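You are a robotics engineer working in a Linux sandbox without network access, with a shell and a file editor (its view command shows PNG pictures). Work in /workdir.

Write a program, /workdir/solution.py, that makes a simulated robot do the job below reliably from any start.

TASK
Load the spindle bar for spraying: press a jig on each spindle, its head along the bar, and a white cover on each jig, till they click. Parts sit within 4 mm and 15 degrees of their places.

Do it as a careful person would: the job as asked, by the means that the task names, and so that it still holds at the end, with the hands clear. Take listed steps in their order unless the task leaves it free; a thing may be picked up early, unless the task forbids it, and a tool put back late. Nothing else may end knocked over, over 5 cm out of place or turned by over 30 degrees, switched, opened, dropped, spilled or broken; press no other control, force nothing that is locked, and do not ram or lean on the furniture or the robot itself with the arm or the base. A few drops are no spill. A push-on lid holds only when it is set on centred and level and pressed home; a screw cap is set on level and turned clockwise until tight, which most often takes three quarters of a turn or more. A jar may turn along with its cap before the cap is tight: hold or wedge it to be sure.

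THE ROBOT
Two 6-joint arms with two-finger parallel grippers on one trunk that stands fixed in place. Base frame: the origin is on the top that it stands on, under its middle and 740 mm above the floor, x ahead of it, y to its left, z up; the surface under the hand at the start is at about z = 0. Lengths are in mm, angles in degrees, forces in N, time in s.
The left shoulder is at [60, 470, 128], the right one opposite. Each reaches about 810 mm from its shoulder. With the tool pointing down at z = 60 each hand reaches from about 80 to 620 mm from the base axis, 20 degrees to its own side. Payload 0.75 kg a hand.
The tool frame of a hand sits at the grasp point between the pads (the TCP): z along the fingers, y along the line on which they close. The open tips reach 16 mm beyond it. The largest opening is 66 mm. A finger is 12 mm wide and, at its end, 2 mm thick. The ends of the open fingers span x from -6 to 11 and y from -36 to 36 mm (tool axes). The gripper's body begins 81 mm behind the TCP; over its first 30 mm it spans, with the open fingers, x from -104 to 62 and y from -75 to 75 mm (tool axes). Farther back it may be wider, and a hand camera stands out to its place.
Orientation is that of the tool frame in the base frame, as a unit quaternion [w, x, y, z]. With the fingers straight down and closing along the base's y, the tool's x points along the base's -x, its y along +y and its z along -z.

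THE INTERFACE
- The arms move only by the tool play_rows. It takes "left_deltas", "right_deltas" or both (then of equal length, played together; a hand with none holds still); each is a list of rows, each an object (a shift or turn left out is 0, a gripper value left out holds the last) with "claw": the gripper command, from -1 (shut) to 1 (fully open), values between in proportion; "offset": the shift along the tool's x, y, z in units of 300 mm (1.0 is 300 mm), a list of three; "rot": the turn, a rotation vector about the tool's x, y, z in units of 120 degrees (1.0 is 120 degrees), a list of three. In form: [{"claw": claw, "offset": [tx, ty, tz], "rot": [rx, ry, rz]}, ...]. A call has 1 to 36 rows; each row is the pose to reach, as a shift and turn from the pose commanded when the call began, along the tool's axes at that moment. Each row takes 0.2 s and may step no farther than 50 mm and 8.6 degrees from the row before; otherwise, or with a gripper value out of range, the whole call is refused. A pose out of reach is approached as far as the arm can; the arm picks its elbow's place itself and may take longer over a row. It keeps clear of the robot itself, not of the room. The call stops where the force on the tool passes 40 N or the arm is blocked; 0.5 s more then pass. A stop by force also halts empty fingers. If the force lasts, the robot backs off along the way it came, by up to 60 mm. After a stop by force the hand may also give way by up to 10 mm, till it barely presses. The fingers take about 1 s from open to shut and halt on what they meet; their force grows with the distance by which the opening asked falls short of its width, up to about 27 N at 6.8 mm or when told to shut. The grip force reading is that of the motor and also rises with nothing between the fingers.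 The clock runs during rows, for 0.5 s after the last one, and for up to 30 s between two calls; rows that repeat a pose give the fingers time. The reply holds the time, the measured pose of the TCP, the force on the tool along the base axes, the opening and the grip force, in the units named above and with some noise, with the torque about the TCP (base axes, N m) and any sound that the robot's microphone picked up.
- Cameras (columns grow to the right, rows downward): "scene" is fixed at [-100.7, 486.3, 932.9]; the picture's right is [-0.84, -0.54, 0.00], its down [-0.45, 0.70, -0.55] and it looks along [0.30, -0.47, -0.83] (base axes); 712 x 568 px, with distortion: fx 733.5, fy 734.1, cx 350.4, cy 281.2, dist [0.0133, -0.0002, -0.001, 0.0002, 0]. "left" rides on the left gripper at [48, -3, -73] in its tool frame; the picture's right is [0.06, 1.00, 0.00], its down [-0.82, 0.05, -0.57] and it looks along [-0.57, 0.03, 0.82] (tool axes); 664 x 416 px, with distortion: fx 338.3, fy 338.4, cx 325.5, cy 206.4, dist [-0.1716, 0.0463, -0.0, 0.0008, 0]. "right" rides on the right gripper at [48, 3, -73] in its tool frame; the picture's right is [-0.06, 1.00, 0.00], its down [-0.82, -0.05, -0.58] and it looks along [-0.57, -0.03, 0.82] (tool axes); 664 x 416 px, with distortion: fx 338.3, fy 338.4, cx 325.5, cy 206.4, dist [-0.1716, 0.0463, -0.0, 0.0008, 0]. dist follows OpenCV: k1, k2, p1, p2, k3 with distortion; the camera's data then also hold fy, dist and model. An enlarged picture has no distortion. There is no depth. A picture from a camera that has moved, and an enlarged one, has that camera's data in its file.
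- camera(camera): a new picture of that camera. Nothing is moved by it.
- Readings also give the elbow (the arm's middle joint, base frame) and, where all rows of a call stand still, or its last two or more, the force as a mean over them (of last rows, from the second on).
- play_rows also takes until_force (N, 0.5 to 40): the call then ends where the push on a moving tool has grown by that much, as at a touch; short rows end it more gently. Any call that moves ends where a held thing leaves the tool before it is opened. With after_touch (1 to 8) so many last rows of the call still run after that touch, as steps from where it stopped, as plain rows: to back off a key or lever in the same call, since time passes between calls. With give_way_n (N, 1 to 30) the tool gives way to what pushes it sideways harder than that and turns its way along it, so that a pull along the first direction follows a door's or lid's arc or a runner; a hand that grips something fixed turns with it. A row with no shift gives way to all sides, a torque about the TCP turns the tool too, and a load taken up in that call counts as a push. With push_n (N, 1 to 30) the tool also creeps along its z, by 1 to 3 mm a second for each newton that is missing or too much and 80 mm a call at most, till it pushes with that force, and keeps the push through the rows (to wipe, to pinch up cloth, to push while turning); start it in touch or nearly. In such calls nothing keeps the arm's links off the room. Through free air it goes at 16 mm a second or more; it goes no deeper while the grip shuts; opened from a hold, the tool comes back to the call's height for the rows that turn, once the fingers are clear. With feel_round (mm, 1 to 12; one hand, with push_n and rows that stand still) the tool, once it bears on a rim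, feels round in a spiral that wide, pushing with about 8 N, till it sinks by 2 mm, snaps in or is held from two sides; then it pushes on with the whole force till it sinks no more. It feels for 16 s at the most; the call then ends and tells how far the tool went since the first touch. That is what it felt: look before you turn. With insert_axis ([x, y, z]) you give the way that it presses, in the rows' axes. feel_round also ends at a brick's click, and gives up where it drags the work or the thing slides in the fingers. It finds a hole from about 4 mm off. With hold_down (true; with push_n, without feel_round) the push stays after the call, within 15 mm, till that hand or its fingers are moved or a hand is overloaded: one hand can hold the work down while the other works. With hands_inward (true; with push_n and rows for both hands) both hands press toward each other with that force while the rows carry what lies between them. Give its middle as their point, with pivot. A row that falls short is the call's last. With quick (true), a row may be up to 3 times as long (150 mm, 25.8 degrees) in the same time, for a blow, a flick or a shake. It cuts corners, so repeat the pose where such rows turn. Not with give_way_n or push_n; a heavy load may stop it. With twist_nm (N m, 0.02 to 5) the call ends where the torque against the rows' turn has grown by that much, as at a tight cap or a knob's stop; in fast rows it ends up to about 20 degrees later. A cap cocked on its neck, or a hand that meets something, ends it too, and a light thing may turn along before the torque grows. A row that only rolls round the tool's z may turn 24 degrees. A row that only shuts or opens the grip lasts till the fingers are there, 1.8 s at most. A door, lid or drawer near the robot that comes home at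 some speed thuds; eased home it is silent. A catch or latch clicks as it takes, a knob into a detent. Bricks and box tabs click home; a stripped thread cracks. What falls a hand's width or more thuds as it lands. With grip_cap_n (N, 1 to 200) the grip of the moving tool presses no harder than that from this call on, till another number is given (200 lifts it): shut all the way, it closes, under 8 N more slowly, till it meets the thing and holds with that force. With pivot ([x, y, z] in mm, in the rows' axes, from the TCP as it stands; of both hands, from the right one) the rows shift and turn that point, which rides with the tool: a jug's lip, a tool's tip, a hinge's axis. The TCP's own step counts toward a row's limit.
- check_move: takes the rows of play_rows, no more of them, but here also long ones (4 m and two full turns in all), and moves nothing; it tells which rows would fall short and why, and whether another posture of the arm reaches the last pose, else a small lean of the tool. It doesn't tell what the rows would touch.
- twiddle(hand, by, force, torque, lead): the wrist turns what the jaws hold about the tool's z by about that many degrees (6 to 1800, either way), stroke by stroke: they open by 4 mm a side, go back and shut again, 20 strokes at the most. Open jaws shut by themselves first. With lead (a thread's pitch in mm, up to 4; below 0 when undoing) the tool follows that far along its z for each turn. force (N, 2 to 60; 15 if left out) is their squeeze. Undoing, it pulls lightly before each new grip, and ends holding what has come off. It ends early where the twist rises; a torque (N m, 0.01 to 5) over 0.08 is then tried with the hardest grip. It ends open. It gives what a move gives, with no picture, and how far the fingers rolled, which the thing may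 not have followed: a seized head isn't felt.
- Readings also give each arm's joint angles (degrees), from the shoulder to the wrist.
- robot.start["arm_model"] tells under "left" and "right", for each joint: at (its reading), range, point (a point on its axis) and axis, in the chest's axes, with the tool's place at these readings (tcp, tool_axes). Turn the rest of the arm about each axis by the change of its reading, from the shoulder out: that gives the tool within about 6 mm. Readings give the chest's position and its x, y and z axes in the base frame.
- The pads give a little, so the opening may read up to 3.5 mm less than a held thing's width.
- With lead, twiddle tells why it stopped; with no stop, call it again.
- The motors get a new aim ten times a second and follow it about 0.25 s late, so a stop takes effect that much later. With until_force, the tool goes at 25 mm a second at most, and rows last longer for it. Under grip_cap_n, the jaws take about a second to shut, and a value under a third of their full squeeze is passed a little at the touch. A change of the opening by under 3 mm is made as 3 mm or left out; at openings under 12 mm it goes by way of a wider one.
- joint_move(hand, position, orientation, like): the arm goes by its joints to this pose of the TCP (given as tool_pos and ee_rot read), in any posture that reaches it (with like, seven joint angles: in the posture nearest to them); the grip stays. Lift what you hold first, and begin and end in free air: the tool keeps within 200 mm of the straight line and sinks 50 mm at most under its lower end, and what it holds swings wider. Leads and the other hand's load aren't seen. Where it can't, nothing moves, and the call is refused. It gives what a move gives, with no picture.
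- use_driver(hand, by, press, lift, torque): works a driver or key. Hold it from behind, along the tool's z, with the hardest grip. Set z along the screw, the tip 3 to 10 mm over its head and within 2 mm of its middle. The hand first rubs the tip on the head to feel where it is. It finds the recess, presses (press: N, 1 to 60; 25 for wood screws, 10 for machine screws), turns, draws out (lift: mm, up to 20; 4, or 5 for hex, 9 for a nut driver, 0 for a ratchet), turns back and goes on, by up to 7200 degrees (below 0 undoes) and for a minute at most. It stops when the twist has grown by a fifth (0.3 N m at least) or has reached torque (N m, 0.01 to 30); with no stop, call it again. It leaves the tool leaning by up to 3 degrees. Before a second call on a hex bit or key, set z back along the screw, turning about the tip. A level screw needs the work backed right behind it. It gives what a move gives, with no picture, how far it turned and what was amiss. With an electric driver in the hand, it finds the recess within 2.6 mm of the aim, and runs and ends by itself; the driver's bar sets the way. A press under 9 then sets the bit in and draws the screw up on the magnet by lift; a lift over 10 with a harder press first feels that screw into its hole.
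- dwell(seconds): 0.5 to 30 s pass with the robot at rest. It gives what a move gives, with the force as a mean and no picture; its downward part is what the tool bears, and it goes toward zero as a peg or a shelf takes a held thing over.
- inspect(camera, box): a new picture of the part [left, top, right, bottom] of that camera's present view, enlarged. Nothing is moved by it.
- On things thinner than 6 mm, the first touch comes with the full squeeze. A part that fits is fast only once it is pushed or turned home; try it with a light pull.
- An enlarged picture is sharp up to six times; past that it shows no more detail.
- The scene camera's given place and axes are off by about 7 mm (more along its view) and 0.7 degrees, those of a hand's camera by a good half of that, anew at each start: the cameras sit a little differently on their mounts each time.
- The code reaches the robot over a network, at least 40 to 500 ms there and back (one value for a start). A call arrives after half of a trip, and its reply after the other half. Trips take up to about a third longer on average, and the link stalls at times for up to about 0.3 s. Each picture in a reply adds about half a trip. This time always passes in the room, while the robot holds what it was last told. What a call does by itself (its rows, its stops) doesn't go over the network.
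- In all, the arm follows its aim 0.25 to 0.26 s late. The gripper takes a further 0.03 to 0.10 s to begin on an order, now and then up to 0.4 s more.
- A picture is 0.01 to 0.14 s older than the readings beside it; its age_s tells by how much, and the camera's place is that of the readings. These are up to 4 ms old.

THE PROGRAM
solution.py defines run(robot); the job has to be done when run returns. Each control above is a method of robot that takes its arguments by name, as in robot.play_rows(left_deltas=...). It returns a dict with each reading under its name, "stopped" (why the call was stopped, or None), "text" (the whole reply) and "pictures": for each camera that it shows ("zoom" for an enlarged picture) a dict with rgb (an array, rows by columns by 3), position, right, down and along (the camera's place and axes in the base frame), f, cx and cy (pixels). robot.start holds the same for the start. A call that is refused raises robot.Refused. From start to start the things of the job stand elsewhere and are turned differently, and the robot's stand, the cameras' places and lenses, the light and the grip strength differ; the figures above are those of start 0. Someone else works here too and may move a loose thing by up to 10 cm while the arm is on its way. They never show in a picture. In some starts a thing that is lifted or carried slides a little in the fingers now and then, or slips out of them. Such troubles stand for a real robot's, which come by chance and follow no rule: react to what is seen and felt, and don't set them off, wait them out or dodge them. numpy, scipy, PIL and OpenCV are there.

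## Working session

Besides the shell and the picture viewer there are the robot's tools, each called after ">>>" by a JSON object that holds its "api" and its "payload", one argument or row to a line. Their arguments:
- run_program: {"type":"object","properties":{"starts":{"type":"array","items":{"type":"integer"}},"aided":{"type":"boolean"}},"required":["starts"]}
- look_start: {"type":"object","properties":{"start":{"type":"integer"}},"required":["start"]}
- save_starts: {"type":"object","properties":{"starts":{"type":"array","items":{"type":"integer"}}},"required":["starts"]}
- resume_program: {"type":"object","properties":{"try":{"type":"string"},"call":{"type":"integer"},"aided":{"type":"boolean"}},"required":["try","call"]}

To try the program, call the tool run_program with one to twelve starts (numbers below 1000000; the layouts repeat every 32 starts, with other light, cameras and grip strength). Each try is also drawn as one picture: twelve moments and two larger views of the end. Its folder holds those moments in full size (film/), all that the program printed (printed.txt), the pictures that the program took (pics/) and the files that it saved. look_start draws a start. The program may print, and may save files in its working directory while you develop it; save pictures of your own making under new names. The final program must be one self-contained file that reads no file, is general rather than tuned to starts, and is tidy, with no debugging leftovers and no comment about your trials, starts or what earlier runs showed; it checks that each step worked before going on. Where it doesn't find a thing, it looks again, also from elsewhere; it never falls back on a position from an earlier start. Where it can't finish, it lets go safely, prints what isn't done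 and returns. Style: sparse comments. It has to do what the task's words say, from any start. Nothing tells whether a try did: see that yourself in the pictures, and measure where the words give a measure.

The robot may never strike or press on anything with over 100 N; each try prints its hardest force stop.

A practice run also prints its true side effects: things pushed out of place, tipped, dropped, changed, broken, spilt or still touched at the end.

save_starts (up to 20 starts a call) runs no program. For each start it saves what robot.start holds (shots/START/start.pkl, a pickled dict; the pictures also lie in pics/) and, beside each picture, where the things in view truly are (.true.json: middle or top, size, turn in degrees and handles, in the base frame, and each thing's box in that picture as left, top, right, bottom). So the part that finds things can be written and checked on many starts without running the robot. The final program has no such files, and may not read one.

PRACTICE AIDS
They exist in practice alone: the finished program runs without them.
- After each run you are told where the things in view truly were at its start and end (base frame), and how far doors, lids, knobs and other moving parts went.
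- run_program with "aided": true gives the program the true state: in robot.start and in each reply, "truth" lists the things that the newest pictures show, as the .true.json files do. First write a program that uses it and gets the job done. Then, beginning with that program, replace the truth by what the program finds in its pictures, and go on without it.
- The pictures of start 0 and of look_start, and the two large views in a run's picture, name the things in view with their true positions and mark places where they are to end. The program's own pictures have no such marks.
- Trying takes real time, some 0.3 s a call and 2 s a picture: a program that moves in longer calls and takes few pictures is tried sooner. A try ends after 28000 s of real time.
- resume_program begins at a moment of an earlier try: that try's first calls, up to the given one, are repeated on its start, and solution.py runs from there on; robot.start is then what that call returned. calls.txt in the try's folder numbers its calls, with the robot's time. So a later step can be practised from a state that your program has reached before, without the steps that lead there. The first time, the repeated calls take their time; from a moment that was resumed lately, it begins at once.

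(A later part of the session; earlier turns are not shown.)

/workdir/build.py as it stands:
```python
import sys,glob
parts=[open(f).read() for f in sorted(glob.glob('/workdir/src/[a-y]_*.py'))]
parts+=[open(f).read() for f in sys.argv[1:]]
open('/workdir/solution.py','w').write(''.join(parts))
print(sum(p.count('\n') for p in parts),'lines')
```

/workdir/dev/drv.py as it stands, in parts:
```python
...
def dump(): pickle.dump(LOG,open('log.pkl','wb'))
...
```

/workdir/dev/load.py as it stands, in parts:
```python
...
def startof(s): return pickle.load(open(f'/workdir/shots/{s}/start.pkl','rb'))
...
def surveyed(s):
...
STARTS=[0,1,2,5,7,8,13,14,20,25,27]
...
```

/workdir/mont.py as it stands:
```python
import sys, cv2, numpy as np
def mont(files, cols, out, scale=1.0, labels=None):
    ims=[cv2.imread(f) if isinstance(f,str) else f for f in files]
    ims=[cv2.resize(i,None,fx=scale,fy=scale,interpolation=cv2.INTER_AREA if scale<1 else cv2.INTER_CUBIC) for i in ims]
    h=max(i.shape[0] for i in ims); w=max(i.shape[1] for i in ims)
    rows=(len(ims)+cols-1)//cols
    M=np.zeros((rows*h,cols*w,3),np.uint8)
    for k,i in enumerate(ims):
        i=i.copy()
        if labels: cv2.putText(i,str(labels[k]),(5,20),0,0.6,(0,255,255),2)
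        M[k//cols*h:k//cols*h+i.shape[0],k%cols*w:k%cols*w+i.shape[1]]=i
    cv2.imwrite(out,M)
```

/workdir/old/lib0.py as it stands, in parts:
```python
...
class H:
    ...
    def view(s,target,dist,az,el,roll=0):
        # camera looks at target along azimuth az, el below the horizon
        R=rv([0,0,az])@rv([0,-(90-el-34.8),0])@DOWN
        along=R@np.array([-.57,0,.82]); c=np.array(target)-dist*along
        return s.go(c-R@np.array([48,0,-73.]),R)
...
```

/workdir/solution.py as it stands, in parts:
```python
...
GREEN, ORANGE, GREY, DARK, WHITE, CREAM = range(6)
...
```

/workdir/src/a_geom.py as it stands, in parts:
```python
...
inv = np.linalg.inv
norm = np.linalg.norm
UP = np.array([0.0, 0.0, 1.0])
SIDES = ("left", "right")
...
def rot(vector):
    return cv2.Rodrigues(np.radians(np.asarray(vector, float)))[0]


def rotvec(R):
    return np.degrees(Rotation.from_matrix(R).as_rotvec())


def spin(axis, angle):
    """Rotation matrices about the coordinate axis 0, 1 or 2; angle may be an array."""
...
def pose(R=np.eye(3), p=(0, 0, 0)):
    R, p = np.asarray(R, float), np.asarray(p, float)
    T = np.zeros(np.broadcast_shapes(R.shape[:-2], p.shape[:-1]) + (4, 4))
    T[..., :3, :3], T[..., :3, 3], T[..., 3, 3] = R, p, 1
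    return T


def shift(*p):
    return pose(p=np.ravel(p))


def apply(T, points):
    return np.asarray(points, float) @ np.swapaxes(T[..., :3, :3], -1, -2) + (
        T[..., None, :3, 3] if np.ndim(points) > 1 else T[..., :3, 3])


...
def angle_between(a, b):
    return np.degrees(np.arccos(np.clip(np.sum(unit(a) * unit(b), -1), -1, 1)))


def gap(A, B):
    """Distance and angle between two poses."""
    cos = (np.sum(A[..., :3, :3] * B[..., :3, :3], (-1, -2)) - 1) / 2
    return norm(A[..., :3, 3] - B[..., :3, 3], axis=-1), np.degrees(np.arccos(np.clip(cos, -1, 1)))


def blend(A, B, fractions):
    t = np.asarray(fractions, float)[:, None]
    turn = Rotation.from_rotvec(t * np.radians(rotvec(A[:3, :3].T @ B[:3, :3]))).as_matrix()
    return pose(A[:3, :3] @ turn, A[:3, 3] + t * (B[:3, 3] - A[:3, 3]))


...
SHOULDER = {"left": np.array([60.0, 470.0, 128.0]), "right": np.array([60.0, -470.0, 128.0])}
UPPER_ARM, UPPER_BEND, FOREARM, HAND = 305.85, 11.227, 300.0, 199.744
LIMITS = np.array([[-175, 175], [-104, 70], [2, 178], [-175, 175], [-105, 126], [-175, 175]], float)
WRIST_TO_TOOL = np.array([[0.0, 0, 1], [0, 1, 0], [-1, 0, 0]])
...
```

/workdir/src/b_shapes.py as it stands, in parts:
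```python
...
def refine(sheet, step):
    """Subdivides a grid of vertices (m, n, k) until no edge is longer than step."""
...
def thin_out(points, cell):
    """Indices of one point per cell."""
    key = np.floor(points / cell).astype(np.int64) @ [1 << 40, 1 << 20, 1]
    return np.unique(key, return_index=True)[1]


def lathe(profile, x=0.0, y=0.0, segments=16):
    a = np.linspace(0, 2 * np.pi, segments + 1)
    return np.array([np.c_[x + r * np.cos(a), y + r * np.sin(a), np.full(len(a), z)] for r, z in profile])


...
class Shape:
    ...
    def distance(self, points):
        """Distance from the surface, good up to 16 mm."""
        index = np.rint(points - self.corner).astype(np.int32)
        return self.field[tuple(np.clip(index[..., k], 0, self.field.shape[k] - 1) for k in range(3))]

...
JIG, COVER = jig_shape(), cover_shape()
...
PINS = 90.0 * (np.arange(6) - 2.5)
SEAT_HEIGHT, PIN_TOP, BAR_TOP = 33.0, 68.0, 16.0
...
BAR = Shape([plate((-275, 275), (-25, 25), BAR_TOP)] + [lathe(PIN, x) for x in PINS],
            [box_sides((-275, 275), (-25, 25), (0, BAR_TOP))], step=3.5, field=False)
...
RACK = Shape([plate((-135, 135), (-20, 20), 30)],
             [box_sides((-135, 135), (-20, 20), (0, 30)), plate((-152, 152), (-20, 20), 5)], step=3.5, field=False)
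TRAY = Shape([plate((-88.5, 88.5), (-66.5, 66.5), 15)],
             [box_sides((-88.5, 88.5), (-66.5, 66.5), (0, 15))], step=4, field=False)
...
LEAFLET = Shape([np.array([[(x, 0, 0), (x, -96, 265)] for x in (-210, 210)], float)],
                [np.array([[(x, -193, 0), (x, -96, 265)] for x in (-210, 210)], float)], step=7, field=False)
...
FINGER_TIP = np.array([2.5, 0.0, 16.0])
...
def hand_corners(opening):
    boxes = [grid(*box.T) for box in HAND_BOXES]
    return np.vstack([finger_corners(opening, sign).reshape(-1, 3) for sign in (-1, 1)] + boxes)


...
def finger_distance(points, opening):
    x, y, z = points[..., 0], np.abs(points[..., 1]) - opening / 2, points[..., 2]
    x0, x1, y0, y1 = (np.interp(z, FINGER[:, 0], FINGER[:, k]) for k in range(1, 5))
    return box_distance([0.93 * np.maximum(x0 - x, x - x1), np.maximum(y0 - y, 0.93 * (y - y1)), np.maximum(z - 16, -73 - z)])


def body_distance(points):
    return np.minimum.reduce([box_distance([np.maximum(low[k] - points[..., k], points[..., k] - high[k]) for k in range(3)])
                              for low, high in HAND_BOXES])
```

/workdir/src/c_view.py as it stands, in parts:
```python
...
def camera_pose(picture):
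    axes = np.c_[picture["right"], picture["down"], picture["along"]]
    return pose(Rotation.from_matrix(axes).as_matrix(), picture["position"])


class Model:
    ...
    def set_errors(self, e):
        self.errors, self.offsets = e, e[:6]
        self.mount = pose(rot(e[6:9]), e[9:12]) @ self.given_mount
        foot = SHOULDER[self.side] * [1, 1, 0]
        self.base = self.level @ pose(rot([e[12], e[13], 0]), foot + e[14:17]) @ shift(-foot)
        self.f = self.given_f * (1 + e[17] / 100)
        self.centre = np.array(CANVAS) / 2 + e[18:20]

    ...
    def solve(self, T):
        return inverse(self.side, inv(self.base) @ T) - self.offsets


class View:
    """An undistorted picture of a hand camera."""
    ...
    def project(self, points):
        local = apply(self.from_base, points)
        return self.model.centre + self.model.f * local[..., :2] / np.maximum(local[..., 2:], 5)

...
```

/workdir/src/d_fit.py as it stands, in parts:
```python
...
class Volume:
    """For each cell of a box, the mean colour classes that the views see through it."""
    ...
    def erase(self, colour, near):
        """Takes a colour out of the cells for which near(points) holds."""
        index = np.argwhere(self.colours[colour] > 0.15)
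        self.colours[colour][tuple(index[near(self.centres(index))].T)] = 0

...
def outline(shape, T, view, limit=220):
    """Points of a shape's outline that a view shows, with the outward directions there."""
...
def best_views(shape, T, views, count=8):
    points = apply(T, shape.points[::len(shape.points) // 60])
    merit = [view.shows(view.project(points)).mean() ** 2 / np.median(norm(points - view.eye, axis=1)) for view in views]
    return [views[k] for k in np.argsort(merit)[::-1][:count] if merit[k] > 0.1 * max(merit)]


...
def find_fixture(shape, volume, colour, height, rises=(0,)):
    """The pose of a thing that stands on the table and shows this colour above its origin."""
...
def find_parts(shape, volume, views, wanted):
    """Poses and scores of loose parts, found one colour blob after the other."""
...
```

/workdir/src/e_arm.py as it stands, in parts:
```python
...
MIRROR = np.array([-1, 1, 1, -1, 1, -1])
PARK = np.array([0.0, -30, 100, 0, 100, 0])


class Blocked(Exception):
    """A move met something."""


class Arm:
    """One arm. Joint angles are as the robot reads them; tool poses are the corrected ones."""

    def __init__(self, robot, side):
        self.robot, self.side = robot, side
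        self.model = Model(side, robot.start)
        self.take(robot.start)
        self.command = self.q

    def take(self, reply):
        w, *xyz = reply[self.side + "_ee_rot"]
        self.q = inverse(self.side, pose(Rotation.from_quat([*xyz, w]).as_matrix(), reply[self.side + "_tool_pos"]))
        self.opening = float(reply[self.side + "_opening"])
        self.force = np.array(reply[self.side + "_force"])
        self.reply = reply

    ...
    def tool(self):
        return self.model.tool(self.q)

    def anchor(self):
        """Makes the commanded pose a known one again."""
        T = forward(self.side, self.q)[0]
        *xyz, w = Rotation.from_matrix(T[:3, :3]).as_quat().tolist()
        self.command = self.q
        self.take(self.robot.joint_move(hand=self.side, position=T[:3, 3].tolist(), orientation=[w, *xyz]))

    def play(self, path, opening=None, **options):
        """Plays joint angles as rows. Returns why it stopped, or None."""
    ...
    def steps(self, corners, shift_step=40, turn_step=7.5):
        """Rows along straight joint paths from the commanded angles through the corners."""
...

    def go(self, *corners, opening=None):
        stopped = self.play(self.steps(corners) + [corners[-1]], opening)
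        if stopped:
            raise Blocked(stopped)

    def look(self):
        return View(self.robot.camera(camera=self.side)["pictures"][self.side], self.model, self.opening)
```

View /workdir/v/a.png

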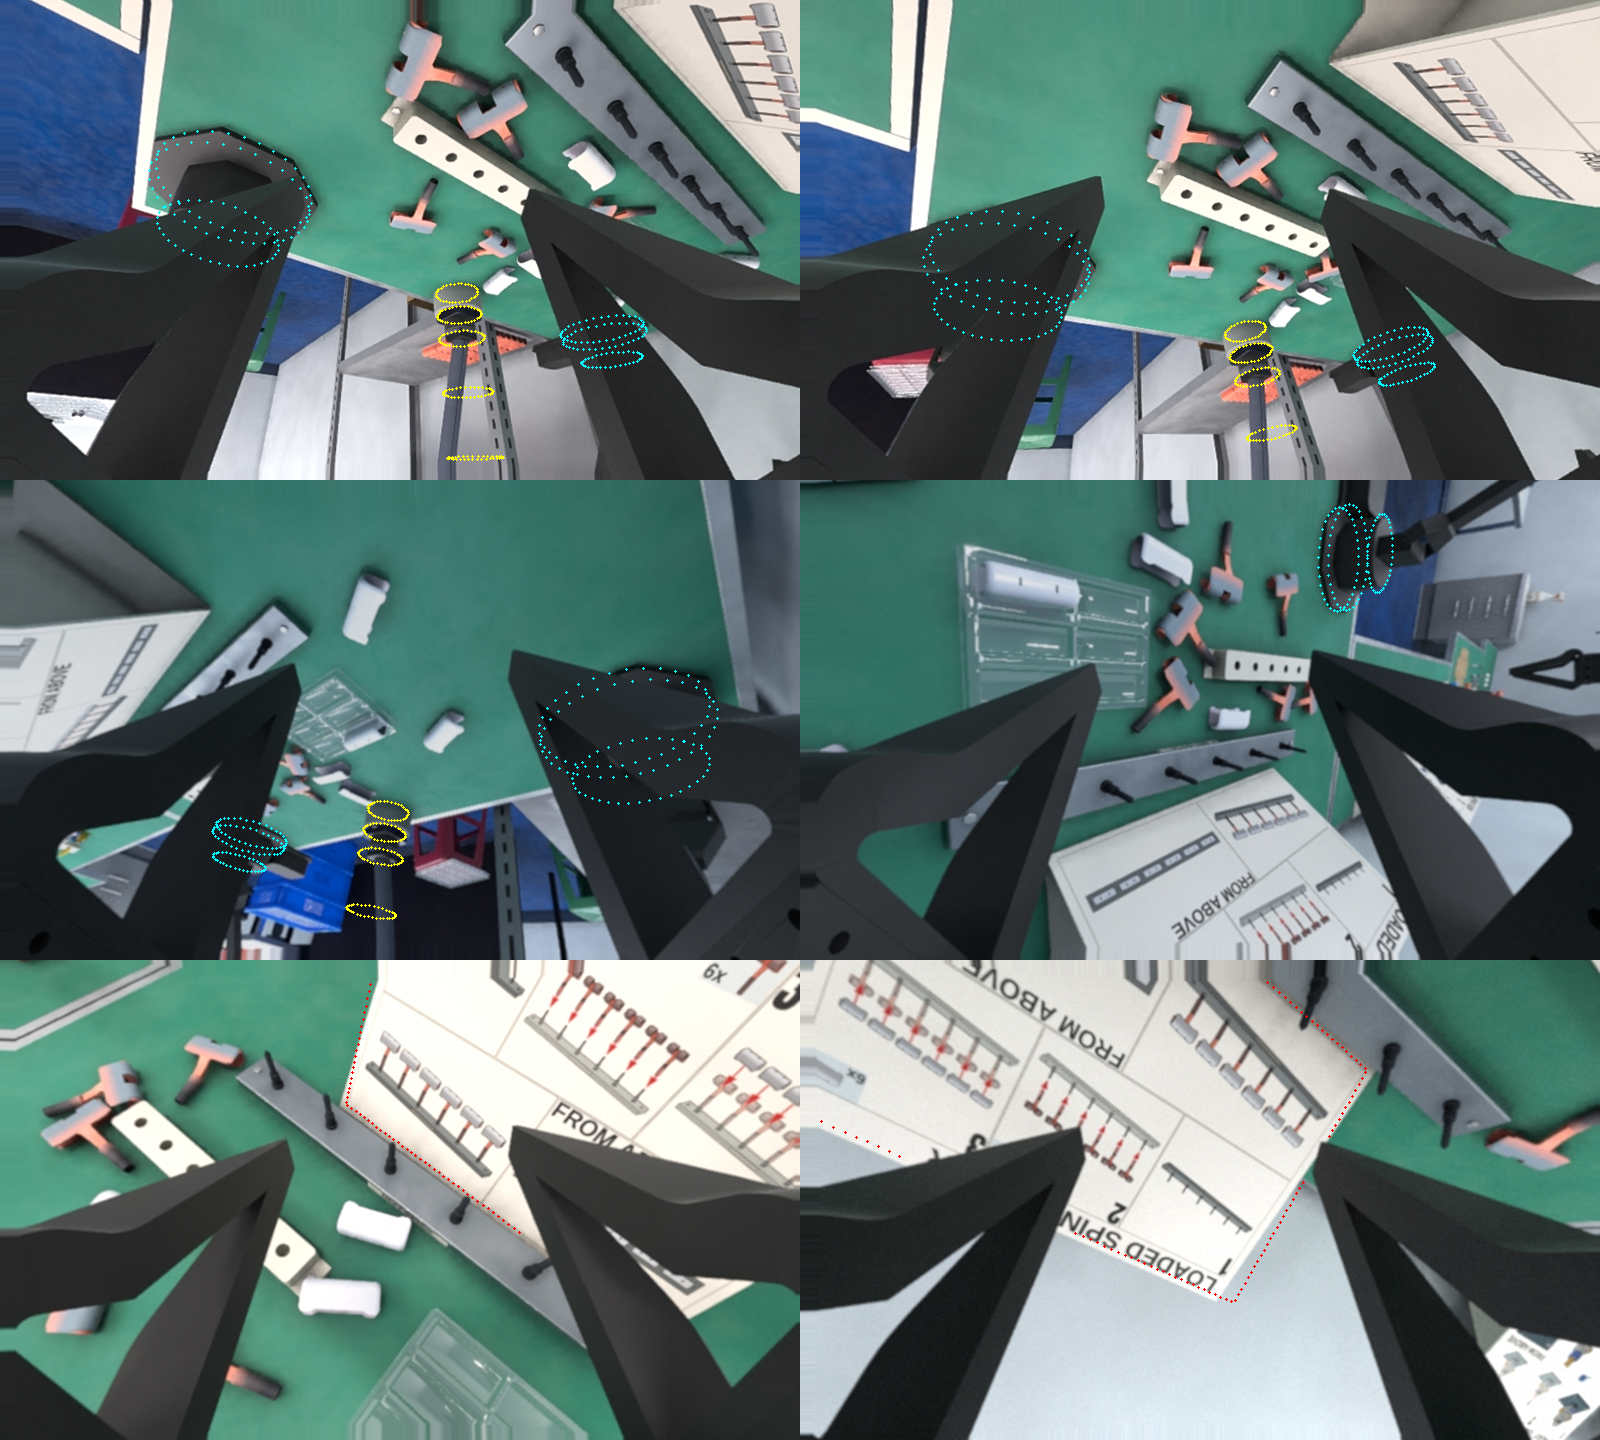

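```bash
cd /workdir && git init -q 2>/dev/null; printf 'runs/\nshots/\nv/\nold/\npics/\nstart0/\n*.pkl\n' > .gitignore; mv src/e_arm.py src/f_arm.py; cat > src/e_scene.py <<'EOF'


# ---------------------------------------------------------------- the scene

STAND = np.vstack([refine(lathe([(50, 0), (50, 60), (35, 110), (30, 420)]), 9).reshape(-1, 3)] + [
    refine(lathe([(105, 0), (105, 22), (72, 22), (72, 90), (60, 170)], *SHOULDER[side][:2]), 9).reshape(-1, 3) for side in SIDES])
WORK_LOW, WORK_HIGH = (0, -500, -9), (600, 540, 108)


class Part:
    def __init__(self, shape, T):
        self.shape, self.pose = shape, T
        self.pin = None         # the spindle that it is on
        self.home = False       # whether it has clicked there
        self.failures = 0

    @property
    def centre(self):
        return apply(self.pose, self.shape.centre)

    @property
    def points(self):
        return apply(self.pose, self.shape.points)


class Scene:
    def __init__(self):
        self.bar = self.rack = self.tray = self.leaflet = None
        self.parts = []

    def of(self, shape):
        return [part for part in self.parts if part.shape is shape]

    def on_pin(self, shape, pin):
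        return next((part for part in self.of(shape) if part.pin == pin), None)

    def seat(self, pin):
        """The pose of a jig that is home on this spindle."""
        return self.bar @ shift(PINS[pin], 0, SEAT_HEIGHT)

    def cloud(self, *without):
        """Surface points of all that a hand must keep clear of, apart from the table."""
        points = [STAND] + [part.points for part in self.parts if part not in without]
        if self.bar is not None:
            tent = (LEAFLET.points - LEAFLET.centre) * [1.03, 1.08, 1.04] + LEAFLET.centre
            points += [apply(self.bar, BAR.points), apply(self.rack, RACK.points), apply(self.tray, TRAY.points), apply(self.leaflet, tent)]
        return np.vstack(points).astype(np.float32)

    def read(self, views):
        """Finds the fixtures and all loose parts. Parts on spindles stay as they are known."""
        volume = Volume(views, WORK_LOW, WORK_HIGH)
        if self.bar is None:
            for name, shape, colour, height in (("bar", BAR, GREY, 16), ("rack", RACK, WHITE, 30)):
                T = find_fixture(shape, volume, colour, height, (-1, 0, 1))
                setattr(self, name, fit(shape, T, best_views(shape, T, views, 12), UPRIGHT)[0])
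        self.tray = find_fixture(TRAY, volume, PALE, 7)
        T = find_fixture(LEAFLET, volume, WHITE, 3)
        near = best_views(LEAFLET, T, views, 14)
        self.leaflet = max((fit(LEAFLET, T @ shift(0, y, 0), near, UPRIGHT) for y in (0, 7, 14)), key=lambda found: found[1])[0]

        self.parts = [part for part in self.parts if part.pin is not None]
        for colour in (ORANGE, WHITE):
            volume.erase(colour, lambda points: self.in_leaflet(points, 0.5 if colour == WHITE else -0.3))
            for part in self.parts:
                volume.erase(colour, lambda points: part.shape.distance(apply(inv(part.pose), points)) < 13)
        volume.erase(WHITE, self.in_rack)
        for shape in (JIG, COVER):
            self.parts += [Part(shape, T) for T, _ in find_parts(shape, volume, views, 6 - len(self.of(shape)))]

    def in_leaflet(self, points, slope):
        x, y, z = apply(inv(self.leaflet), points).T
        return (np.abs(x) < 212 + np.maximum(0, slope * z - 0.5 * y)) & (y < 4 + slope * z)

    def in_rack(self, points):
        x, y, z = apply(inv(self.rack), points).T
        return (np.abs(x) < np.where(z < 15, 158, 139)) & (np.abs(y) < 24) & (z < 48)

    def level(self):
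        """Moves everything so that the table is at z = 0, and returns that move."""
        feet = [apply(self.bar, [x, 0, 0]) for x in (-200, 0, 200)] + [apply(self.rack, [x, 0, 0]) for x in (-100, 100)]
        lying = [part.points for part in self.parts if abs(part.pose[2, 2]) < 0.12 and abs(part.pose[2, 0]) < 0.08]
        feet = np.array(feet + [[*points.mean(0)[:2], points[:, 2].min()] for points in lying])
        A, plane = np.c_[feet[:, :2], np.ones(len(feet))], np.array([0, 0, self.bar[2, 3]])
        for tolerance in (4, 2, 1, 1):
            weight = 1 / (1 + ((A @ plane - feet[:, 2]) / tolerance) ** 2) ** 2
            plane = np.linalg.solve(A.T @ (A * weight[:, None]) + np.diag([1e4, 1e4, 0]), A.T @ (weight * feet[:, 2]))
        move = pose(rot(np.degrees([-plane[1], plane[0], 0])), [0, 0, -plane[2]])
        self.bar, self.rack, self.leaflet = move @ self.bar, move @ self.rack, move @ self.leaflet
        for part in self.parts:
            part.pose = move @ part.pose
        return move


def table_clearance(poses, opening):
    """Height of the hand's lowest point; the gripper's body counts as 6 mm larger."""
    corners = hand_corners(opening)
    heights = poses[..., 2, :3] @ corners.T + poses[..., 2, 3:]
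    return (heights - 6 * (corners[:, 2] < -60)).min(-1)


def clearance(T, opening, cloud, held=None, limit=15.0):
    """Distance of the hand at T, and of a held (shape, pose in the hand), from the cloud."""
    local = (cloud - T[:3, 3].astype(np.float32)) @ T[:3, :3].astype(np.float32)
    x, y, z = local.T
    least = limit
    near = local[(np.abs(x) < 28 + limit) & (np.abs(y) < opening / 2 + 26 + limit) & (z < 16 + limit) & (z > -73 - limit)]
    if len(near):
        least = min(least, finger_distance(near, opening).min())
    near = local[(z < limit - 64) & (z > -260) & (np.abs(y) < 81 + limit) & (np.abs(x + 22) < 91 + limit)]
    if len(near):
        least = min(least, body_distance(near).min() - 5)
    if held is not None:
        shape, in_hand = held
        near = local[(np.abs(local - apply(in_hand, shape.centre).astype(np.float32)) < shape.radius + limit).all(1)]
        if len(near):
            least = min(least, shape.distance(apply(inv(in_hand), near)).min())
    return float(least)
EOF
python - <<'EOF'
s=open('/workdir/src/f_arm.py').read()
s=s.replace('''PARK = np.array([0.0, -30, 100, 0, 100, 0])
''','''PARK = np.array([0.0, -30, 100, 0, 100, 0])
# Postures of the left arm from which its camera sees the table from many sides.
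SURVEY = np.array([[-12, -28, 116, -8, 90, 56], [-6, -4, 90, -2, 100, 80], [2, 10, 68, -14, 116, 144], [-8, -24, 114, -26, 60, 146],
                   [-70, -2, 104, 56, 34, 120], [-48, 20, 66, -4, 50, 112], [-22, 0, 94, -50, 96, 0], [-74, 34, 42, 40, 90, -96],
                   [-72, -22, 106, -20, 72, -66], [-72, -30, 128, 2, 72, -58], [-70, -28, 124, 0, 66, -116],
                   [-28, -6, 106, -64, 60, -76]], float)
''')
s=s.replace('''    def __init__(self, robot, side):
        self.robot, self.side = robot, side
''','''    def __init__(self, robot, side, scene):
        self.robot, self.side, self.scene = robot, side, scene
        self.held = None        # (part, its pose in the hand)
''')
s=s[:s.index("    def go(self")]+'''    def go(self, *corners, opening=None):
        stopped = self.play(self.steps(corners) + [corners[-1]], opening)
        if stopped:
            raise Blocked(stopped)

    def look(self):
        return View(self.robot.camera(camera=self.side)["pictures"][self.side], self.model, self.opening)

    def room(self, q):
        """How far these joint angles are from the limits; below 0 where out of reach."""
        spare = np.minimum(q - LIMITS[:, 0], LIMITS[:, 1] - q).min(-1)
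        return np.nan_to_num(spare, nan=-99.0)

    def is_free(self, corners, cloud, margin=12.0):
        """Whether the straight joint paths through the corners keep clear; near the ends it may be tighter."""
        counts = [int(np.abs(b - a) @ [0.7, 0.7, 0.6, 0.3, 0.3, 0.2] + 2) for a, b in zip(corners, corners[1:])]
        q = np.vstack([np.linspace(a, b, n) for a, b, n in zip(corners, corners[1:], counts)])
        poses = self.model.tool(q)
        held = self.held and (self.held[0].shape, self.held[1])
        heights = table_clearance(poses, self.opening)
        if held:
            heights = np.minimum(heights, apply(poses @ held[1], held[0].points[::5])[..., 2].min(1))

        def spare(k):
            return min(heights[k], clearance(poses[k], self.opening, cloud, held))

        moved = np.r_[0, np.cumsum(np.abs(np.diff(q, axis=0)).max(1))]
        needed = np.minimum(margin, np.minimum(spare(0) - 1 + moved, spare(-1) - 1 + moved[-1] - moved))
        return self.room(q[1:]).min() > 0 and all(spare(k) >= needed[k] for k in np.argsort(heights))

    def route(self, start, goal, cloud):
        """Corners of a free joint path, or None."""
        def raised(q, by):
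            return q - by * np.array([0, 1, 0.25, 0, 0, 0])

        options = [[]] + [[raised(start, a)] * (a > 0) + [raised(goal, b)] * (b > 0)
                          for a, b in sorted(itertools.product((0, 8, 18, 32), repeat=2), key=sum)[1:]]
        random = np.random.default_rng(0)
        for _ in range(60):
            ends = [raised(q, random.uniform(0, 35)) + random.normal(0, [5, 0, 8, 8, 8, 10]) for q in (start, goal)]
            options.append([ends[0], (start + goal) / 2 * [1, 0, 0, 1, 0, 1] + PARK, ends[1]] if random.random() < 0.5 else ends)
        return next((via + [goal] for via in options if self.is_free([start, *via, goal], cloud)), None)

    def travel(self, goal, opening=None):
        """Goes through free air to these joint angles."""
        cloud = self.scene.cloud(*(self.held or ())[:1])
        corners = self.route(self.q, goal, cloud[thin_out(cloud, 6)])
        if corners is None:
            raise Blocked("no free way")
        self.go(*corners, opening=opening)

    def park(self):
        self.travel(PARK)

    def line(self, T, step=8.0, lead=None):
        """Rows that take the tool straight to T, keeping the command's present lead."""
        moved, turned = gap(self.tool, T)
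        count = int(max(moved / step, turned / 4)) + 1
        path = self.model.solve(blend(self.tool, T, np.arange(1, count + 1) / count))
        if self.room(path).min() < -3:
            raise Blocked("out of reach")
        return path + (self.command - self.q if lead is None else lead)

    def glide(self, T, step=8.0, opening=None, **options):
        path = self.line(T, step)
        return self.play(self.steps(path, step * 1.5) + [path[-1]], opening, **options)

    def settle(self, T, tolerance=0.8, tries=6):
        """Corrects the command until the tool rests at T."""
        goal = self.model.solve(T)
        for _ in range(tries):
            moved, turned = gap(self.tool, T)
            if moved < tolerance and turned < 1.0:
                break
            stopped = self.play(self.steps([self.command + 0.6 * (goal - self.q)]))
            if stopped:
                raise Blocked(stopped)

    def grip(self, opening, **options):
        self.play([self.command] * 2, opening, **options)
'''
open('/workdir/src/f_arm.py','w').write(s)
s=open('/workdir/src/a_geom.py').read()
s=s.replace("LIMITS = np.array([[-175, 175], [-104, 70], [2, 178], [-175, 175], [-105, 126], [-175, 175]], float)","LIMITS = np.array([[-150, 150], [-90, 66], [12, 165], [-160, 160], [14, 120], [-166, 166]], float)")
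open('/workdir/src/a_geom.py','w').write(s)
EOF
cat > t.py <<'EOF'
exec(open('dev/load.py').read())
os.makedirs('cache',exist_ok=True)
for s in [int(a) for a in sys.argv[1:]] or STARTS:
    models,views,truth=surveyed(s); t=time.time()
    sc=Scene(); sc.read(views); mv=sc.level()
    for m in models.values(): m.level=mv; m.set_errors(m.errors)
    print('==',s,'%.1f'%(time.time()-t),'level',rotvec(mv[:3,:3]),mv[2,3].round(1),'bar',sc.bar[2,3].round(1),rotvec(sc.bar[:3,:3]),'leaf',apply(sc.leaflet,[0,-96,0]).round(),[o['centre'][:2] for o in truth if o['name']=='leaflet'])
    for name,sh in (('jig',JIG),('cover',COVER)):
        out=[]; P=sc.of(sh)
        for o in truth:
            if name not in o['name']: continue
            d=[norm(p.centre-o['centre']) for p in P]; p=P[np.argmin(d)]
            out.append('%.0f/%+.1f/%+.0f'%(min(d),p.centre[2]-o['centre'][2],angle_between(p.pose[:3,2],UP)-o['tilt']))
        print(name,len(P),*out)
    st=startof(s)
    pickle.dump(dict(key=st['left_tool_pos'],errors={k:m.errors for k,m in models.items()},level=mv,fix=[sc.bar,sc.rack,sc.tray,sc.leaflet],parts=[(p.shape is JIG,p.pose) for p in sc.parts]),open(f'cache/{s}.pkl','wb'))
EOF
python t.py
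```

```text
== 0 20.7 level [-0.04 -0.06  0.  ] -0.1 bar 0.1 [-0.   -0.19 89.93] leaf [585.  76.   3.] [[587.0, 70.0]]
jig 6 1/+0.2/-1 2/+0.4/+0 2/+0.3/-0 2/+0.6/-0 3/+0.1/-0 2/+0.7/+0
cover 6 2/+0.6/-2 2/+0.5/-0 2/+0.9/-2 2/+0.2/-1 2/+1.4/-0 2/-0.4/+1
== 1 17.9 level [ 0.02 -0.23  0.  ] -1.0 bar -0.1 [ 0.01 -0.22 90.19] leaf [595.  -3.   3.] [[599.0, -10.0]]
jig 6 7/-0.3/+0 7/+0.7/+0 7/+0.6/+0 5/-0.1/+2 6/+0.5/-0 5/+0.4/+0
cover 6 6/+0.2/-1 5/-0.9/+2 4/+0.2/-0 5/+0.6/-0 5/+0.5/-2 4/-0.9/+2
== 2 19.1 level [-0.11  0.06  0.  ] -1.1 bar 0.1 [ 0.13 -0.17 89.43] leaf [581.  56.   2.] [[588.0, 62.0]]
jig 6 7/+0.3/+0 6/-0.5/-1 8/-0.1/-1 6/+0.8/+0 4/+0.7/+0 7/-0.1/+0
cover 6 6/+0.6/-2 7/+0.6/-1 7/+0.6/-1 10/-0.2/+2 10/+0.9/-1 10/-0.2/+1
== 5 22.3 level [-0.08  0.42  0.  ] -2.0 bar 0.5 [ 0.19  0.37 90.11] leaf [547. -48.  -2.] [[549.0, -49.0]]
jig 6 3/-0.1/+1 4/-0.3/+0 4/+0.0/-1 3/+0.0/-1 3/+0.6/-0 3/+0.3/-0
cover 6 3/-0.2/-0 2/+0.4/-3 3/+0.6/-0 2/+0.5/-1 2/+0.5/-0 3/+0.3/-2
== 7 20.4 level [-0.04  0.29  0.  ] -0.5 bar 0.3 [ 0.49  0.29 89.95] leaf [566. -60.  -2.] [[563.0, -56.0]]
jig 6 1/+0.5/-0 1/+0.6/-0 2/+0.9/+0 1/+0.5/-0 1/+0.4/+0 1/+0.4/-0
cover 6 1/+0.6/-0 1/+0.7/-0 2/+1.0/-2 1/+0.3/-2 1/+0.1/-1 1/+0.5/-3
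== 8 20.6 level [-0.07 -0.15  0.  ] 0.8 bar -0.1 [-0.01 -0.03 89.73] leaf [582.  86.   3.] [[582.0, 85.0]]
jig 6 3/+0.5/-0 2/+0.6/-0 1/+0.5/-0 0/+0.1/-0 2/+0.3/+0 1/-0.9/-0
cover 6 1/+0.8/-3 1/+0.7/-1 2/+0.8/-0 1/+0.9/-2 1/+0.8/-2 2/+0.7/-1
== 13 21.0 level [-0.11  0.6   0.  ] -0.4 bar 0.9 [ 0.3   0.21 90.34] leaf [602.  61.  -3.] [[598.0, 50.0]]
jig 6 4/-0.6/-1 3/+0.5/-0 3/+0.6/-0 3/+0.7/-0 4/-0.2/+0 5/+0.2/+1
cover 6 3/+0.2/-1 5/+0.3/-0 4/+0.5/+0 4/+1.1/-0 6/+0.3/-0 6/+0.2/+24
== 14 24.3 level [0.08 0.03 0.  ] 0.4 bar 0.4 [ 0.25  0.15 89.93] leaf [560.  69.   3.] [[559.0, 69.0]]
jig 6 3/+0.5/-0 3/+0.8/-0 2/-0.1/-1 4/+1.9/+3 2/+0.2/-0 2/+0.1/+0
cover 6 3/+0.5/-2 2/+0.3/-2 2/+0.5/-2 2/+0.9/+1 2/+0.7/+0 2/-0.3/-2
== 20 22.5 level [ 0.25 -0.15  0.  ] -0.4 bar 0.1 [-0.19 -0.45 90.38] leaf [584.  72.   4.] [[582.0, 63.0]]
jig 6 8/+0.1/-0 7/+0.2/-0 7/+0.5/-0 7/-1.1/-1 7/+0.1/+0 5/+0.3/+1
cover 6 6/+0.6/-0 6/+0.9/-1 7/+0.5/-0 8/+0.4/-1 8/+0.5/-0 8/-1.0/+1
== 25 23.6 level [0.03 0.2  0.  ] 0.2 bar 0.3 [ 0.28  0.02 89.37] leaf [589.  47.   2.] [[584.0, 52.0]]
jig 6 7/+0.2/-1 10/+0.9/-1 6/+0.3/-1 10/-0.5/-0 5/+0.7/-0 10/+0.3/+0
cover 6 4/+0.9/-2 5/+0.9/-2 2/+0.3/-2 7/+0.4/+32 7/-0.1/-3 5/+1.0/-1
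== 27 22.4 level [0.1 0.1 0. ] -0.0 bar 0.9 [ 0.35  0.16 89.22] leaf [581.  56.   3.] [[581.0, 59.0]]
jig 6 6/+0.2/-0 7/+0.3/+0 4/+0.2/-0 5/-0.3/-1 7/+0.2/+0 4/+0.7/-0
cover 6 3/+0.6/-2 6/+0.6/-2 3/+0.5/-0 5/+0.4/-2 4/-1.1/+0 7/+0.1/-1
```

```bash
cd /workdir && cat > src/g_plan.py <<'EOF'


# ---------------------------------------------------------------- grasps

class Grasps:
    """Tool poses in a part's axes, each with the width that it closes on and a cost."""

    def __init__(self, shape, options):
        kept = []
        for point, approach, closing, beyond, width, cost in options:
            for sign in (1, -1):
                R = np.c_[np.cross(sign * closing, approach), sign * closing, approach]
                T = pose(R, point - R @ (FINGER_TIP - [0, 0, beyond]))
                if clearance(T, width + 8, shape.points[::2]) > 2.5:
                    kept.append((T, width, cost))
        self.poses, self.widths, self.costs = (np.array(column) for column in zip(*kept))


def jig_grasps():
    """Across the socket, from any side and leaning toward or away from the head."""
    for height, roll, lean, depth in itertools.product((18, 26, 32), range(0, 360, 15), (-45, -30, -15, 0, 15, 30, 42, 54), (5, 9)):
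        R = spin(2, roll) @ spin(0, lean)
        beyond = (depth - 6 * abs(R[2, 1])) / R[2, 2]
        yield np.array([0, 0, height]), -R[:, 1], R[:, 0], beyond, 12, abs(height - 28) / 8 + 3 * abs(R[1, 0])
EOF
cat > exp/base.py <<'EOF'

import pickle,glob,time
np.set_printoptions(precision=1,suppress=True,linewidth=200)
OUT=open('log.txt','w')
def log(*a): print(*a,file=OUT,flush=True)
def setup(robot):
    scene=Scene(); arms=[Arm(robot,s,scene) for s in SIDES]
    c=min((pickle.load(open(f,'rb')) for f in glob.glob('/workdir/cache/*.pkl')),key=lambda c:norm(np.array(c['key'])-robot.start['left_tool_pos']))
    scene.bar,scene.rack,scene.tray,scene.leaflet=c['fix']; scene.parts=[Part(JIG if j else COVER,T) for j,T in c['parts']]
    for a in arms:
        a.model.level=c['level']; a.model.set_errors(c['errors'][a.side]); a.anchor(); a.go(PARK)
    return scene,arms
SHOTS=[]
def shot(view,items,rad=None,tag=''):
    shape,T=items[0]; size=400
    c=view.project(apply(T,shape.centre) if rad is None else T[:3,3]); d=norm(view.eye-apply(T,shape.centre)); r=(rad or shape.radius*1.2)*view.model.f/d; k=size/(2*r)
    M=np.array([[k,0,size/2-k*c[0]],[0,k,size/2-k*c[1]]])
    im=cv2.warpAffine(np.ascontiguousarray(view.rgb[...,::-1]),M,(size,size),flags=cv2.INTER_CUBIC)
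    for sh,TT in items:
        at,n,al,outer=outline(sh,TT,view,400)
        for p,o in zip(view.project(at)@M[:,:2].T+M[:,2],outer): cv2.circle(im,(int(p[0]*16),int(p[1]*16)),10,(0,255,255) if o else (255,255,0),-1,cv2.LINE_AA,4)
    addshot(im,tag)
def addshot(im,tag):
    cv2.putText(im,f'{len(SHOTS)} {tag}',(4,18),0,.55,(0,0,255),2); SHOTS.append(im)
    for p in range(0,len(SHOTS),20):
        S=SHOTS[p:p+20]; S=S+[im*0]*(-len(S)%5)
        if p+20>=len(SHOTS): cv2.imwrite(f'shots{p//20}.jpg',np.vstack([np.hstack(S[k:k+5]) for k in range(0,len(S),5)]))
def scenezoom(robot,X,rad=70,tag=''):
    p=robot.start['pictures']['scene']; l=apply(inv(camera_pose(p)),X); u=p['cx']+p['f']*l[0]/l[2]; v=p['cy']+p['f']*l[1]/l[2]; r=rad*p['f']/l[2]
    z=robot.inspect(camera='scene',box=[int(max(0,u-r)),int(max(0,v-r)),int(u+r),int(v+r)])['pictures']['zoom']['rgb']
    addshot(cv2.resize(np.ascontiguousarray(z[...,::-1]),(400,400),interpolation=cv2.INTER_AREA),tag)
def diff(A,B):
    D=inv(A)@B; return np.r_[D[:3,3],rotvec(D[:3,:3])]
def extra(a):
    return [l for l in a.reply['text'].split('\n') if not l.startswith(('left_','right_','chest','left joints','right joints'))]
EOF
cat > exp/e1.py <<'EOF'
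def pickjig(arm,scene,part,pin,lean,h=26):
    best=None
    for sg in (1,-1):
        R=spin(2,0 if part.pose[2,1]>0 else 180)@spin(0,lean)
        for G in Grasps(JIG,[(np.array([0,0,h]),-R[:,1],R[:,0],(5-6*abs(R[2,1]))/R[2,2],12,0)]).poses:
            if G[2,0]<0: best=G
    G=best; T=part.pose@G; log('pick q',arm.model.solve(T),'clear',clearance(T,26,scene.cloud(part)),table_clearance(T,26))
    pre=T@shift(0,0,-40); arm.grip(66); arm.travel(arm.model.solve(pre)); arm.settle(pre,2)
    v=arm.look(); P,sc=fit(JIG,part.pose,[v],(1,1,1,1.5,1.5,1.5)); log('pre',diff(part.pose,P),sc); shot(v,[(JIG,P)],tag='pre')
    part.pose=P; T=P@G; arm.grip(26)
    for back in (15,0):
        s=arm.glide(T@shift(0,0,-back),until_force=15); log('glide',s,diff(T@shift(0,0,-back),arm.tool),arm.force); arm.settle(T@shift(0,0,-back)); log(' settled',diff(T@shift(0,0,-back),arm.tool),arm.force)
    arm.grip(0); log('closed',arm.opening,arm.reply[arm.side+'_finger_force'],diff(T,arm.tool),arm.force,extra(arm))
    H=inv(arm.tool)@P
    arm.glide(shift(0,0,50)@arm.tool); v=arm.look(); P,sc=fit(JIG,v.tool@H,[v],(4,4,4,3,3,3)); log('inhand',diff(v.tool@H,P),sc,'mouth',apply(inv(v.tool),P[:3,3]),'was',H[:3,3]); shot(v,[(JIG,P)],60,'inhand')
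    arm.held=(part,inv(v.tool)@P)
def run(robot):
    scene,(L,R)=setup(robot)
    jigs=sorted(scene.of(JIG),key=lambda p:norm(p.centre-[191,247,8]))
    for part,pin,lean in ((jigs[0],4,35),(min(jigs,key=lambda p:norm(p.centre-[158,91,8])),3,48)):
        arm=L
        pickjig(arm,scene,part,pin,lean); H=arm.held[1]
        goal=max((scene.seat(pin)@t for t in JIG.twins),key=lambda S:(S@inv(H))[0,2]); T=goal@inv(H)
        log('insert q',arm.model.solve(T))
        pre=shift(0,0,PIN_TOP-SEAT_HEIGHT+6)@T
        arm.travel(arm.model.solve(shift(0,0,15)@pre)); arm.glide(pre); arm.settle(pre,.6); log('pre',diff(pre,arm.tool))
        v=arm.look(); P,sc=fit(JIG,v.tool@H,[v],(4,4,4,3,3,3)); log('inhand',diff(v.tool@H,P),sc); shot(v,[(JIG,P),(BAR,scene.bar)],50,'above')
        def st(tag): log(tag,diff(goal,arm.tool@H),'F',arm.force,'lead',arm.command-arm.q,arm.opening,extra(arm))
        st('above')
        for z in (30,20,10,0,-5,-10,-15):
            s=arm.play(arm.line(shift(0,0,z)@T,3),until_force=25); st(f'z{z}')
            if z in (20,0,-15) or s: v=arm.look(); shot(v,[(JIG,v.tool@H),(BAR,scene.bar)],50,f'z{z}')
            if s: break
        arm.grip(30); st('open'); arm.held=None; part.pose=goal
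        arm.glide(arm.tool@shift(0,0,-70)); arm.grip(66); v=arm.look(); P,sc=fit(JIG,goal,[v]); log('after',diff(goal,P),sc); shot(v,[(JIG,P),(BAR,scene.bar)],tag='after')
        scenezoom(robot,part.centre,90)
    L.park()
EOF
python build.py exp/base.py exp/e1.py
```

```text
1028 lines
```

>>> {"api": "run_program", "payload": {
  "starts": [0]
}}

```text
start 0: the program crashed; ended at 58 s after 41 calls; force stops 0; side effects: none; picture: runs/010_start0/film.png
truly, at the start (base frame, mm): clean jig middle [356.0, 349.0, 8.0], turned -166.0 degrees; clean jig middle [158.0, 91.0, 8.0], turned 85.0 degrees; clean jig middle [346.0, -5.0, 8.0], turned -139.0 degrees; clean jig middle [191.0, 247.0, 8.0], turned -73.0 degrees; clean jig middle [265.0, 39.0, 12.0], turned -38.0 degrees; clean jig middle [346.0, 251.0, 8.0], turned 162.0 degrees; bare cover middle [109.0, -10.0, 12.0], turned -165.0 degrees; bare cover middle [375.0, 125.0, 12.0], turned 85.0 degrees; bare cover middle [185.0, -16.0, 12.0], turned -99.0 degrees; bare cover middle [396.0, -305.0, 12.0], turned 118.0 degrees; bare cover middle [182.0, -264.0, 12.0], turned 116.0 degrees; bare cover middle [243.0, -161.0, 20.0], turned -90.0 degrees; supply blister tray middle [285.0, -120.0, 8.0], turned -90.0 degrees; leaflet middle [587.0, 70.0, 133.0], turned -87.0 degrees
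truly, at the end (base frame, mm): clean jig middle [356.0, 349.0, 8.0], turned -166.0 degrees; clean jig middle [158.0, 91.0, 8.0], turned 85.0 degrees; clean jig middle [346.0, -5.0, 8.0], turned -139.0 degrees; clean jig middle [435.0, 185.0, 87.0], turned 88.0 degrees; clean jig middle [265.0, 39.0, 12.0], turned -38.0 degrees; clean jig middle [346.0, 251.0, 8.0], turned 162.0 degrees; bare cover middle [109.0, -10.0, 12.0], turned -165.0 degrees; bare cover middle [375.0, 125.0, 12.0], turned 85.0 degrees; bare cover middle [185.0, -16.0, 12.0], turned -99.0 degrees; bare cover middle [396.0, -305.0, 12.0], turned 118.0 degrees; bare cover middle [182.0, -264.0, 12.0], turned 116.0 degrees; bare cover middle [243.0, -161.0, 20.0], turned -90.0 degrees; leaflet middle [587.0, 70.0, 133.0], turned -87.0 degrees; supply blister tray middle [285.0, -120.0, 8.0], turned -90.0 degrees
Traceback (most recent call last):
  File "solution.py", line 1013, in run
    pickjig(arm,scene,part,pin,lean); H=arm.held[1]
    ~~~~~~~^^^^^^^^^^^^^^^^^^^^^^^^^
  File "solution.py", line 998, in pickjig
    G=best; T=part.pose@G; log('pick q',arm.model.solve(T),'clear',clearance(T,26,scene.cloud(part)),table_clearance(T,26))
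              ~~~~~~~~~^~
ValueError: matmul: Input operand 1 does not have enough dimensions (has 0, gufunc core with signature (n?,k),(k,m?)->(n?,m?) requires 1)
```

```bash
cd /workdir && cat runs/010_start0/log.txt; cp runs/010_start0/shots0.jpg v/a.jpg
```

```text
pick q [-79.5   1.8 140.5  40.2  50.9  50.7] clear 15.0 2.2028864836227235
pre [ 0.5 -0.7 -0.8 -0.1 -0.1 -0. ] 0.8174549439344093
glide None [ 1.9  4.9 -3.8 -0.3  0.3 -0.2] [ 0.6 -0.2  2.3]
 settled [ 1.  -1.8  1.5  0.3 -0.1 -0.1] [ 0.6 -1.4  1.1]
glide None [ 0.7  1.5 -1.1  0.  -0.   0. ] [-0.4 -1.4  3.4]
 settled [ 0.   0.6 -0.1 -0.1  0.3 -0. ] [-0.1 -0.6  2.7]
closed 10.8 26.9 [-0.2  0.1  0.4  0.   0.3  0.3] [ 0.3 -2.4  2.4] ['clock: 32.5']
inhand [ 0.8  1.1  0.2  1.7 -0.1  0.6] 0.8193036092342527 mouth [24.3  0.5 27.7] was [23.8 -0.2 28.7]
insert q [ -54.4   15.9  121.2   86.7   42.4 -126.9]
pre [ 0.  -0.1  0.2 -0.1  0.1 -0.1]
inhand [-0.   0.4  0.2  0.8  0.2  1.1] 0.8589779248696521
above [ 0.1 -0.2 40.8  0.1 -0.   0.1] F [-1.5  2.3 -0.8] lead [ 0.1 -0.2 -0.7  0.6 -0.  -0.5] 10.8 ['clock: 42.9']
z30 [-3.9 -2.9 34.3 -0.5  0.5 -0. ] F [-0.4  0.5  4.3] lead [ 0.1 -0.3  0.1  0.5 -0.2 -0.5] 10.8 ['clock: 44.7']
z20 [-5.1 -4.1 34.1 -1.9  0.7 -0.5] F [-3.4  0.4 17.5] lead [ 0.4  0.7  0.7 -0.7 -0.8 -0.2] 10.8 ['clock: 46.3']
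z10 [-5.3 -7.  33.2 -2.6  1.3 -0.9] F [-3.   2.5 31.2] lead [ 0.2  2.8  1.3 -2.3 -0.9 -0.4] 10.8 ['clock: 49.1']
z0 [ 0.6  0.1 -7.7  1.  -0.6 -0.2] F [ 4.3 -3.3 -2.4] lead [0. 0. 0. 0. 0. 0.] 10.8 ['clock: 51.7', "stopped in row 10 (left hand): the force on the tool changed by as much as was asked; the commanded pose now lies on the row's line, as far along as the tool got"]
open [ 0.4 -0.4 -7.   0.7 -0.3 -0.3] F [ 2.1 -2.2 -1.2] lead [-0.   0.  -0.1 -0.5  0.   0.6] 29.7 ['clock: 53.5']
after [ 0.2 -1.2  3.4  0.1 -0.  -1.6] 0.8111124806102896
```

View /workdir/v/a.jpg

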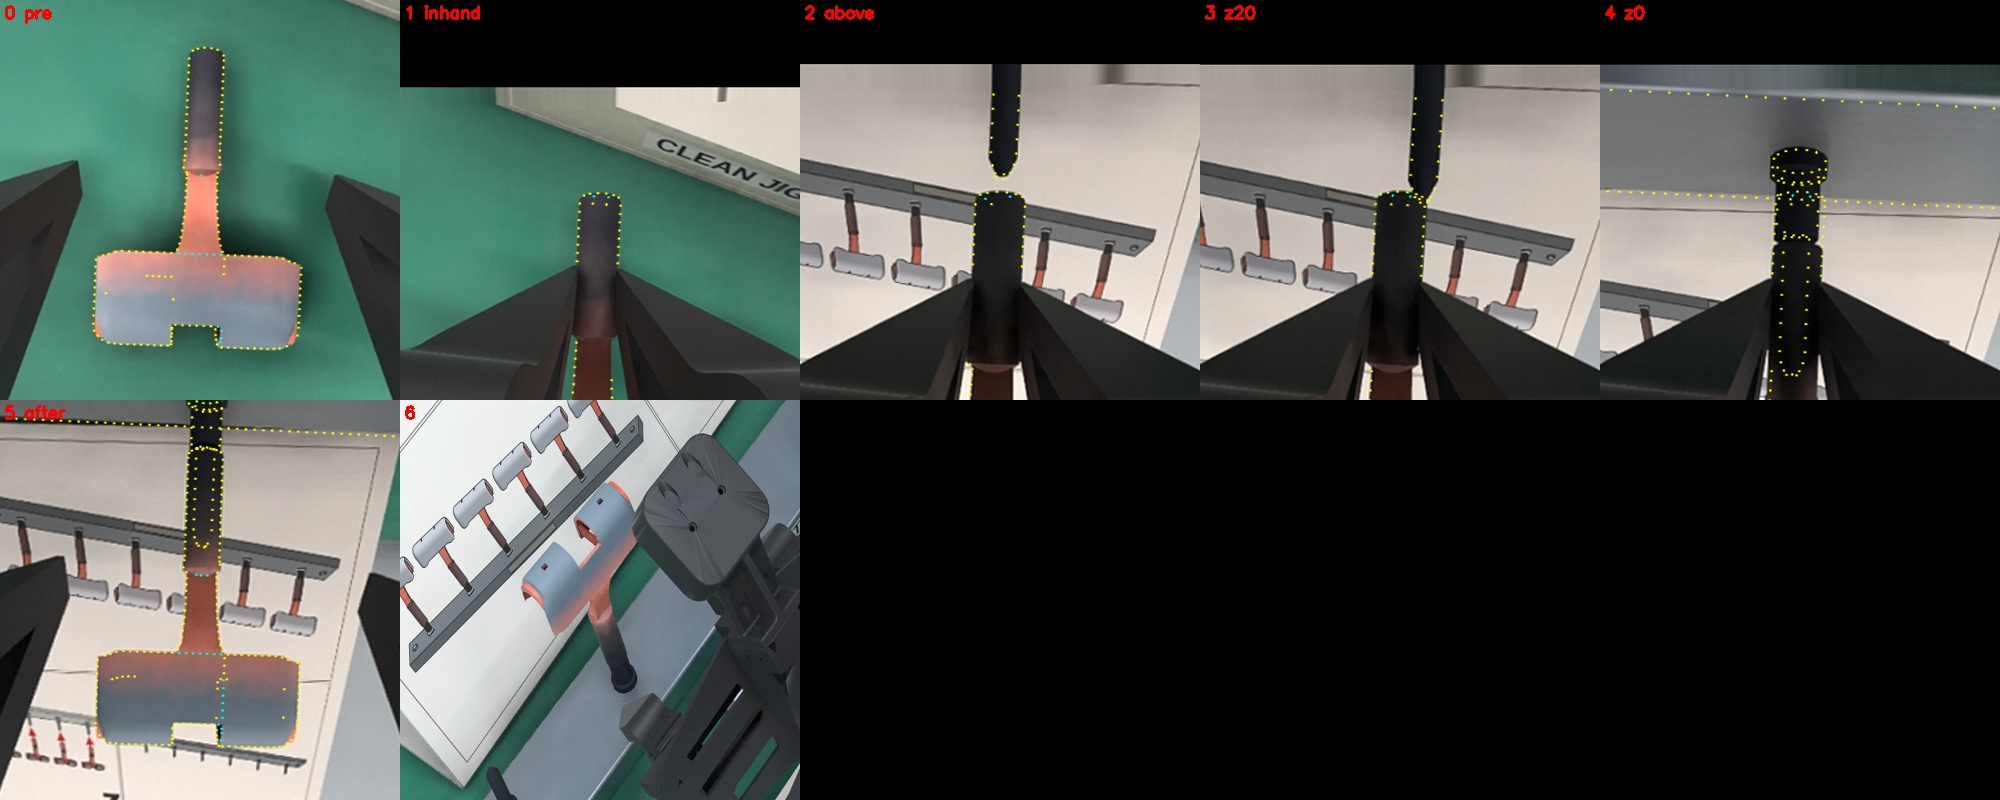

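```bash
cd /workdir && cat > exp/e2.py <<'EOF'
def run(robot):
    scene,(L,R)=setup(robot); D=[]
    rng=np.random.default_rng(1)
    for q0 in ([-54.4,5,116,70,42,-126],[-35,12,80,0,90,30],[-60,-20,120,10,60,0]):
        q0=np.array(q0,float); L.travel(q0); seq=[0]*3+list(np.arange(1,11)*.25)+[2.5]*4+list(2.5-np.arange(1,17)*.25)+[-1.5]*3+[0,0,3,3,0,0,1,1,2,2]
        for c in seq:
            L.play([q0+c*np.array([1,-1,1,1,1,1])]); D.append((L.reply['clock'],L.command-q0,L.q-q0,L.force,q0))
        for k in range(4):
            L.take(robot.dwell(seconds=3)); D.append((L.reply['clock'],L.command-q0,L.q-q0,L.force,q0))
    pickle.dump(D,open('d.pkl','wb'))
EOF
python build.py exp/base.py exp/e2.py
```

```text
1001 lines
```

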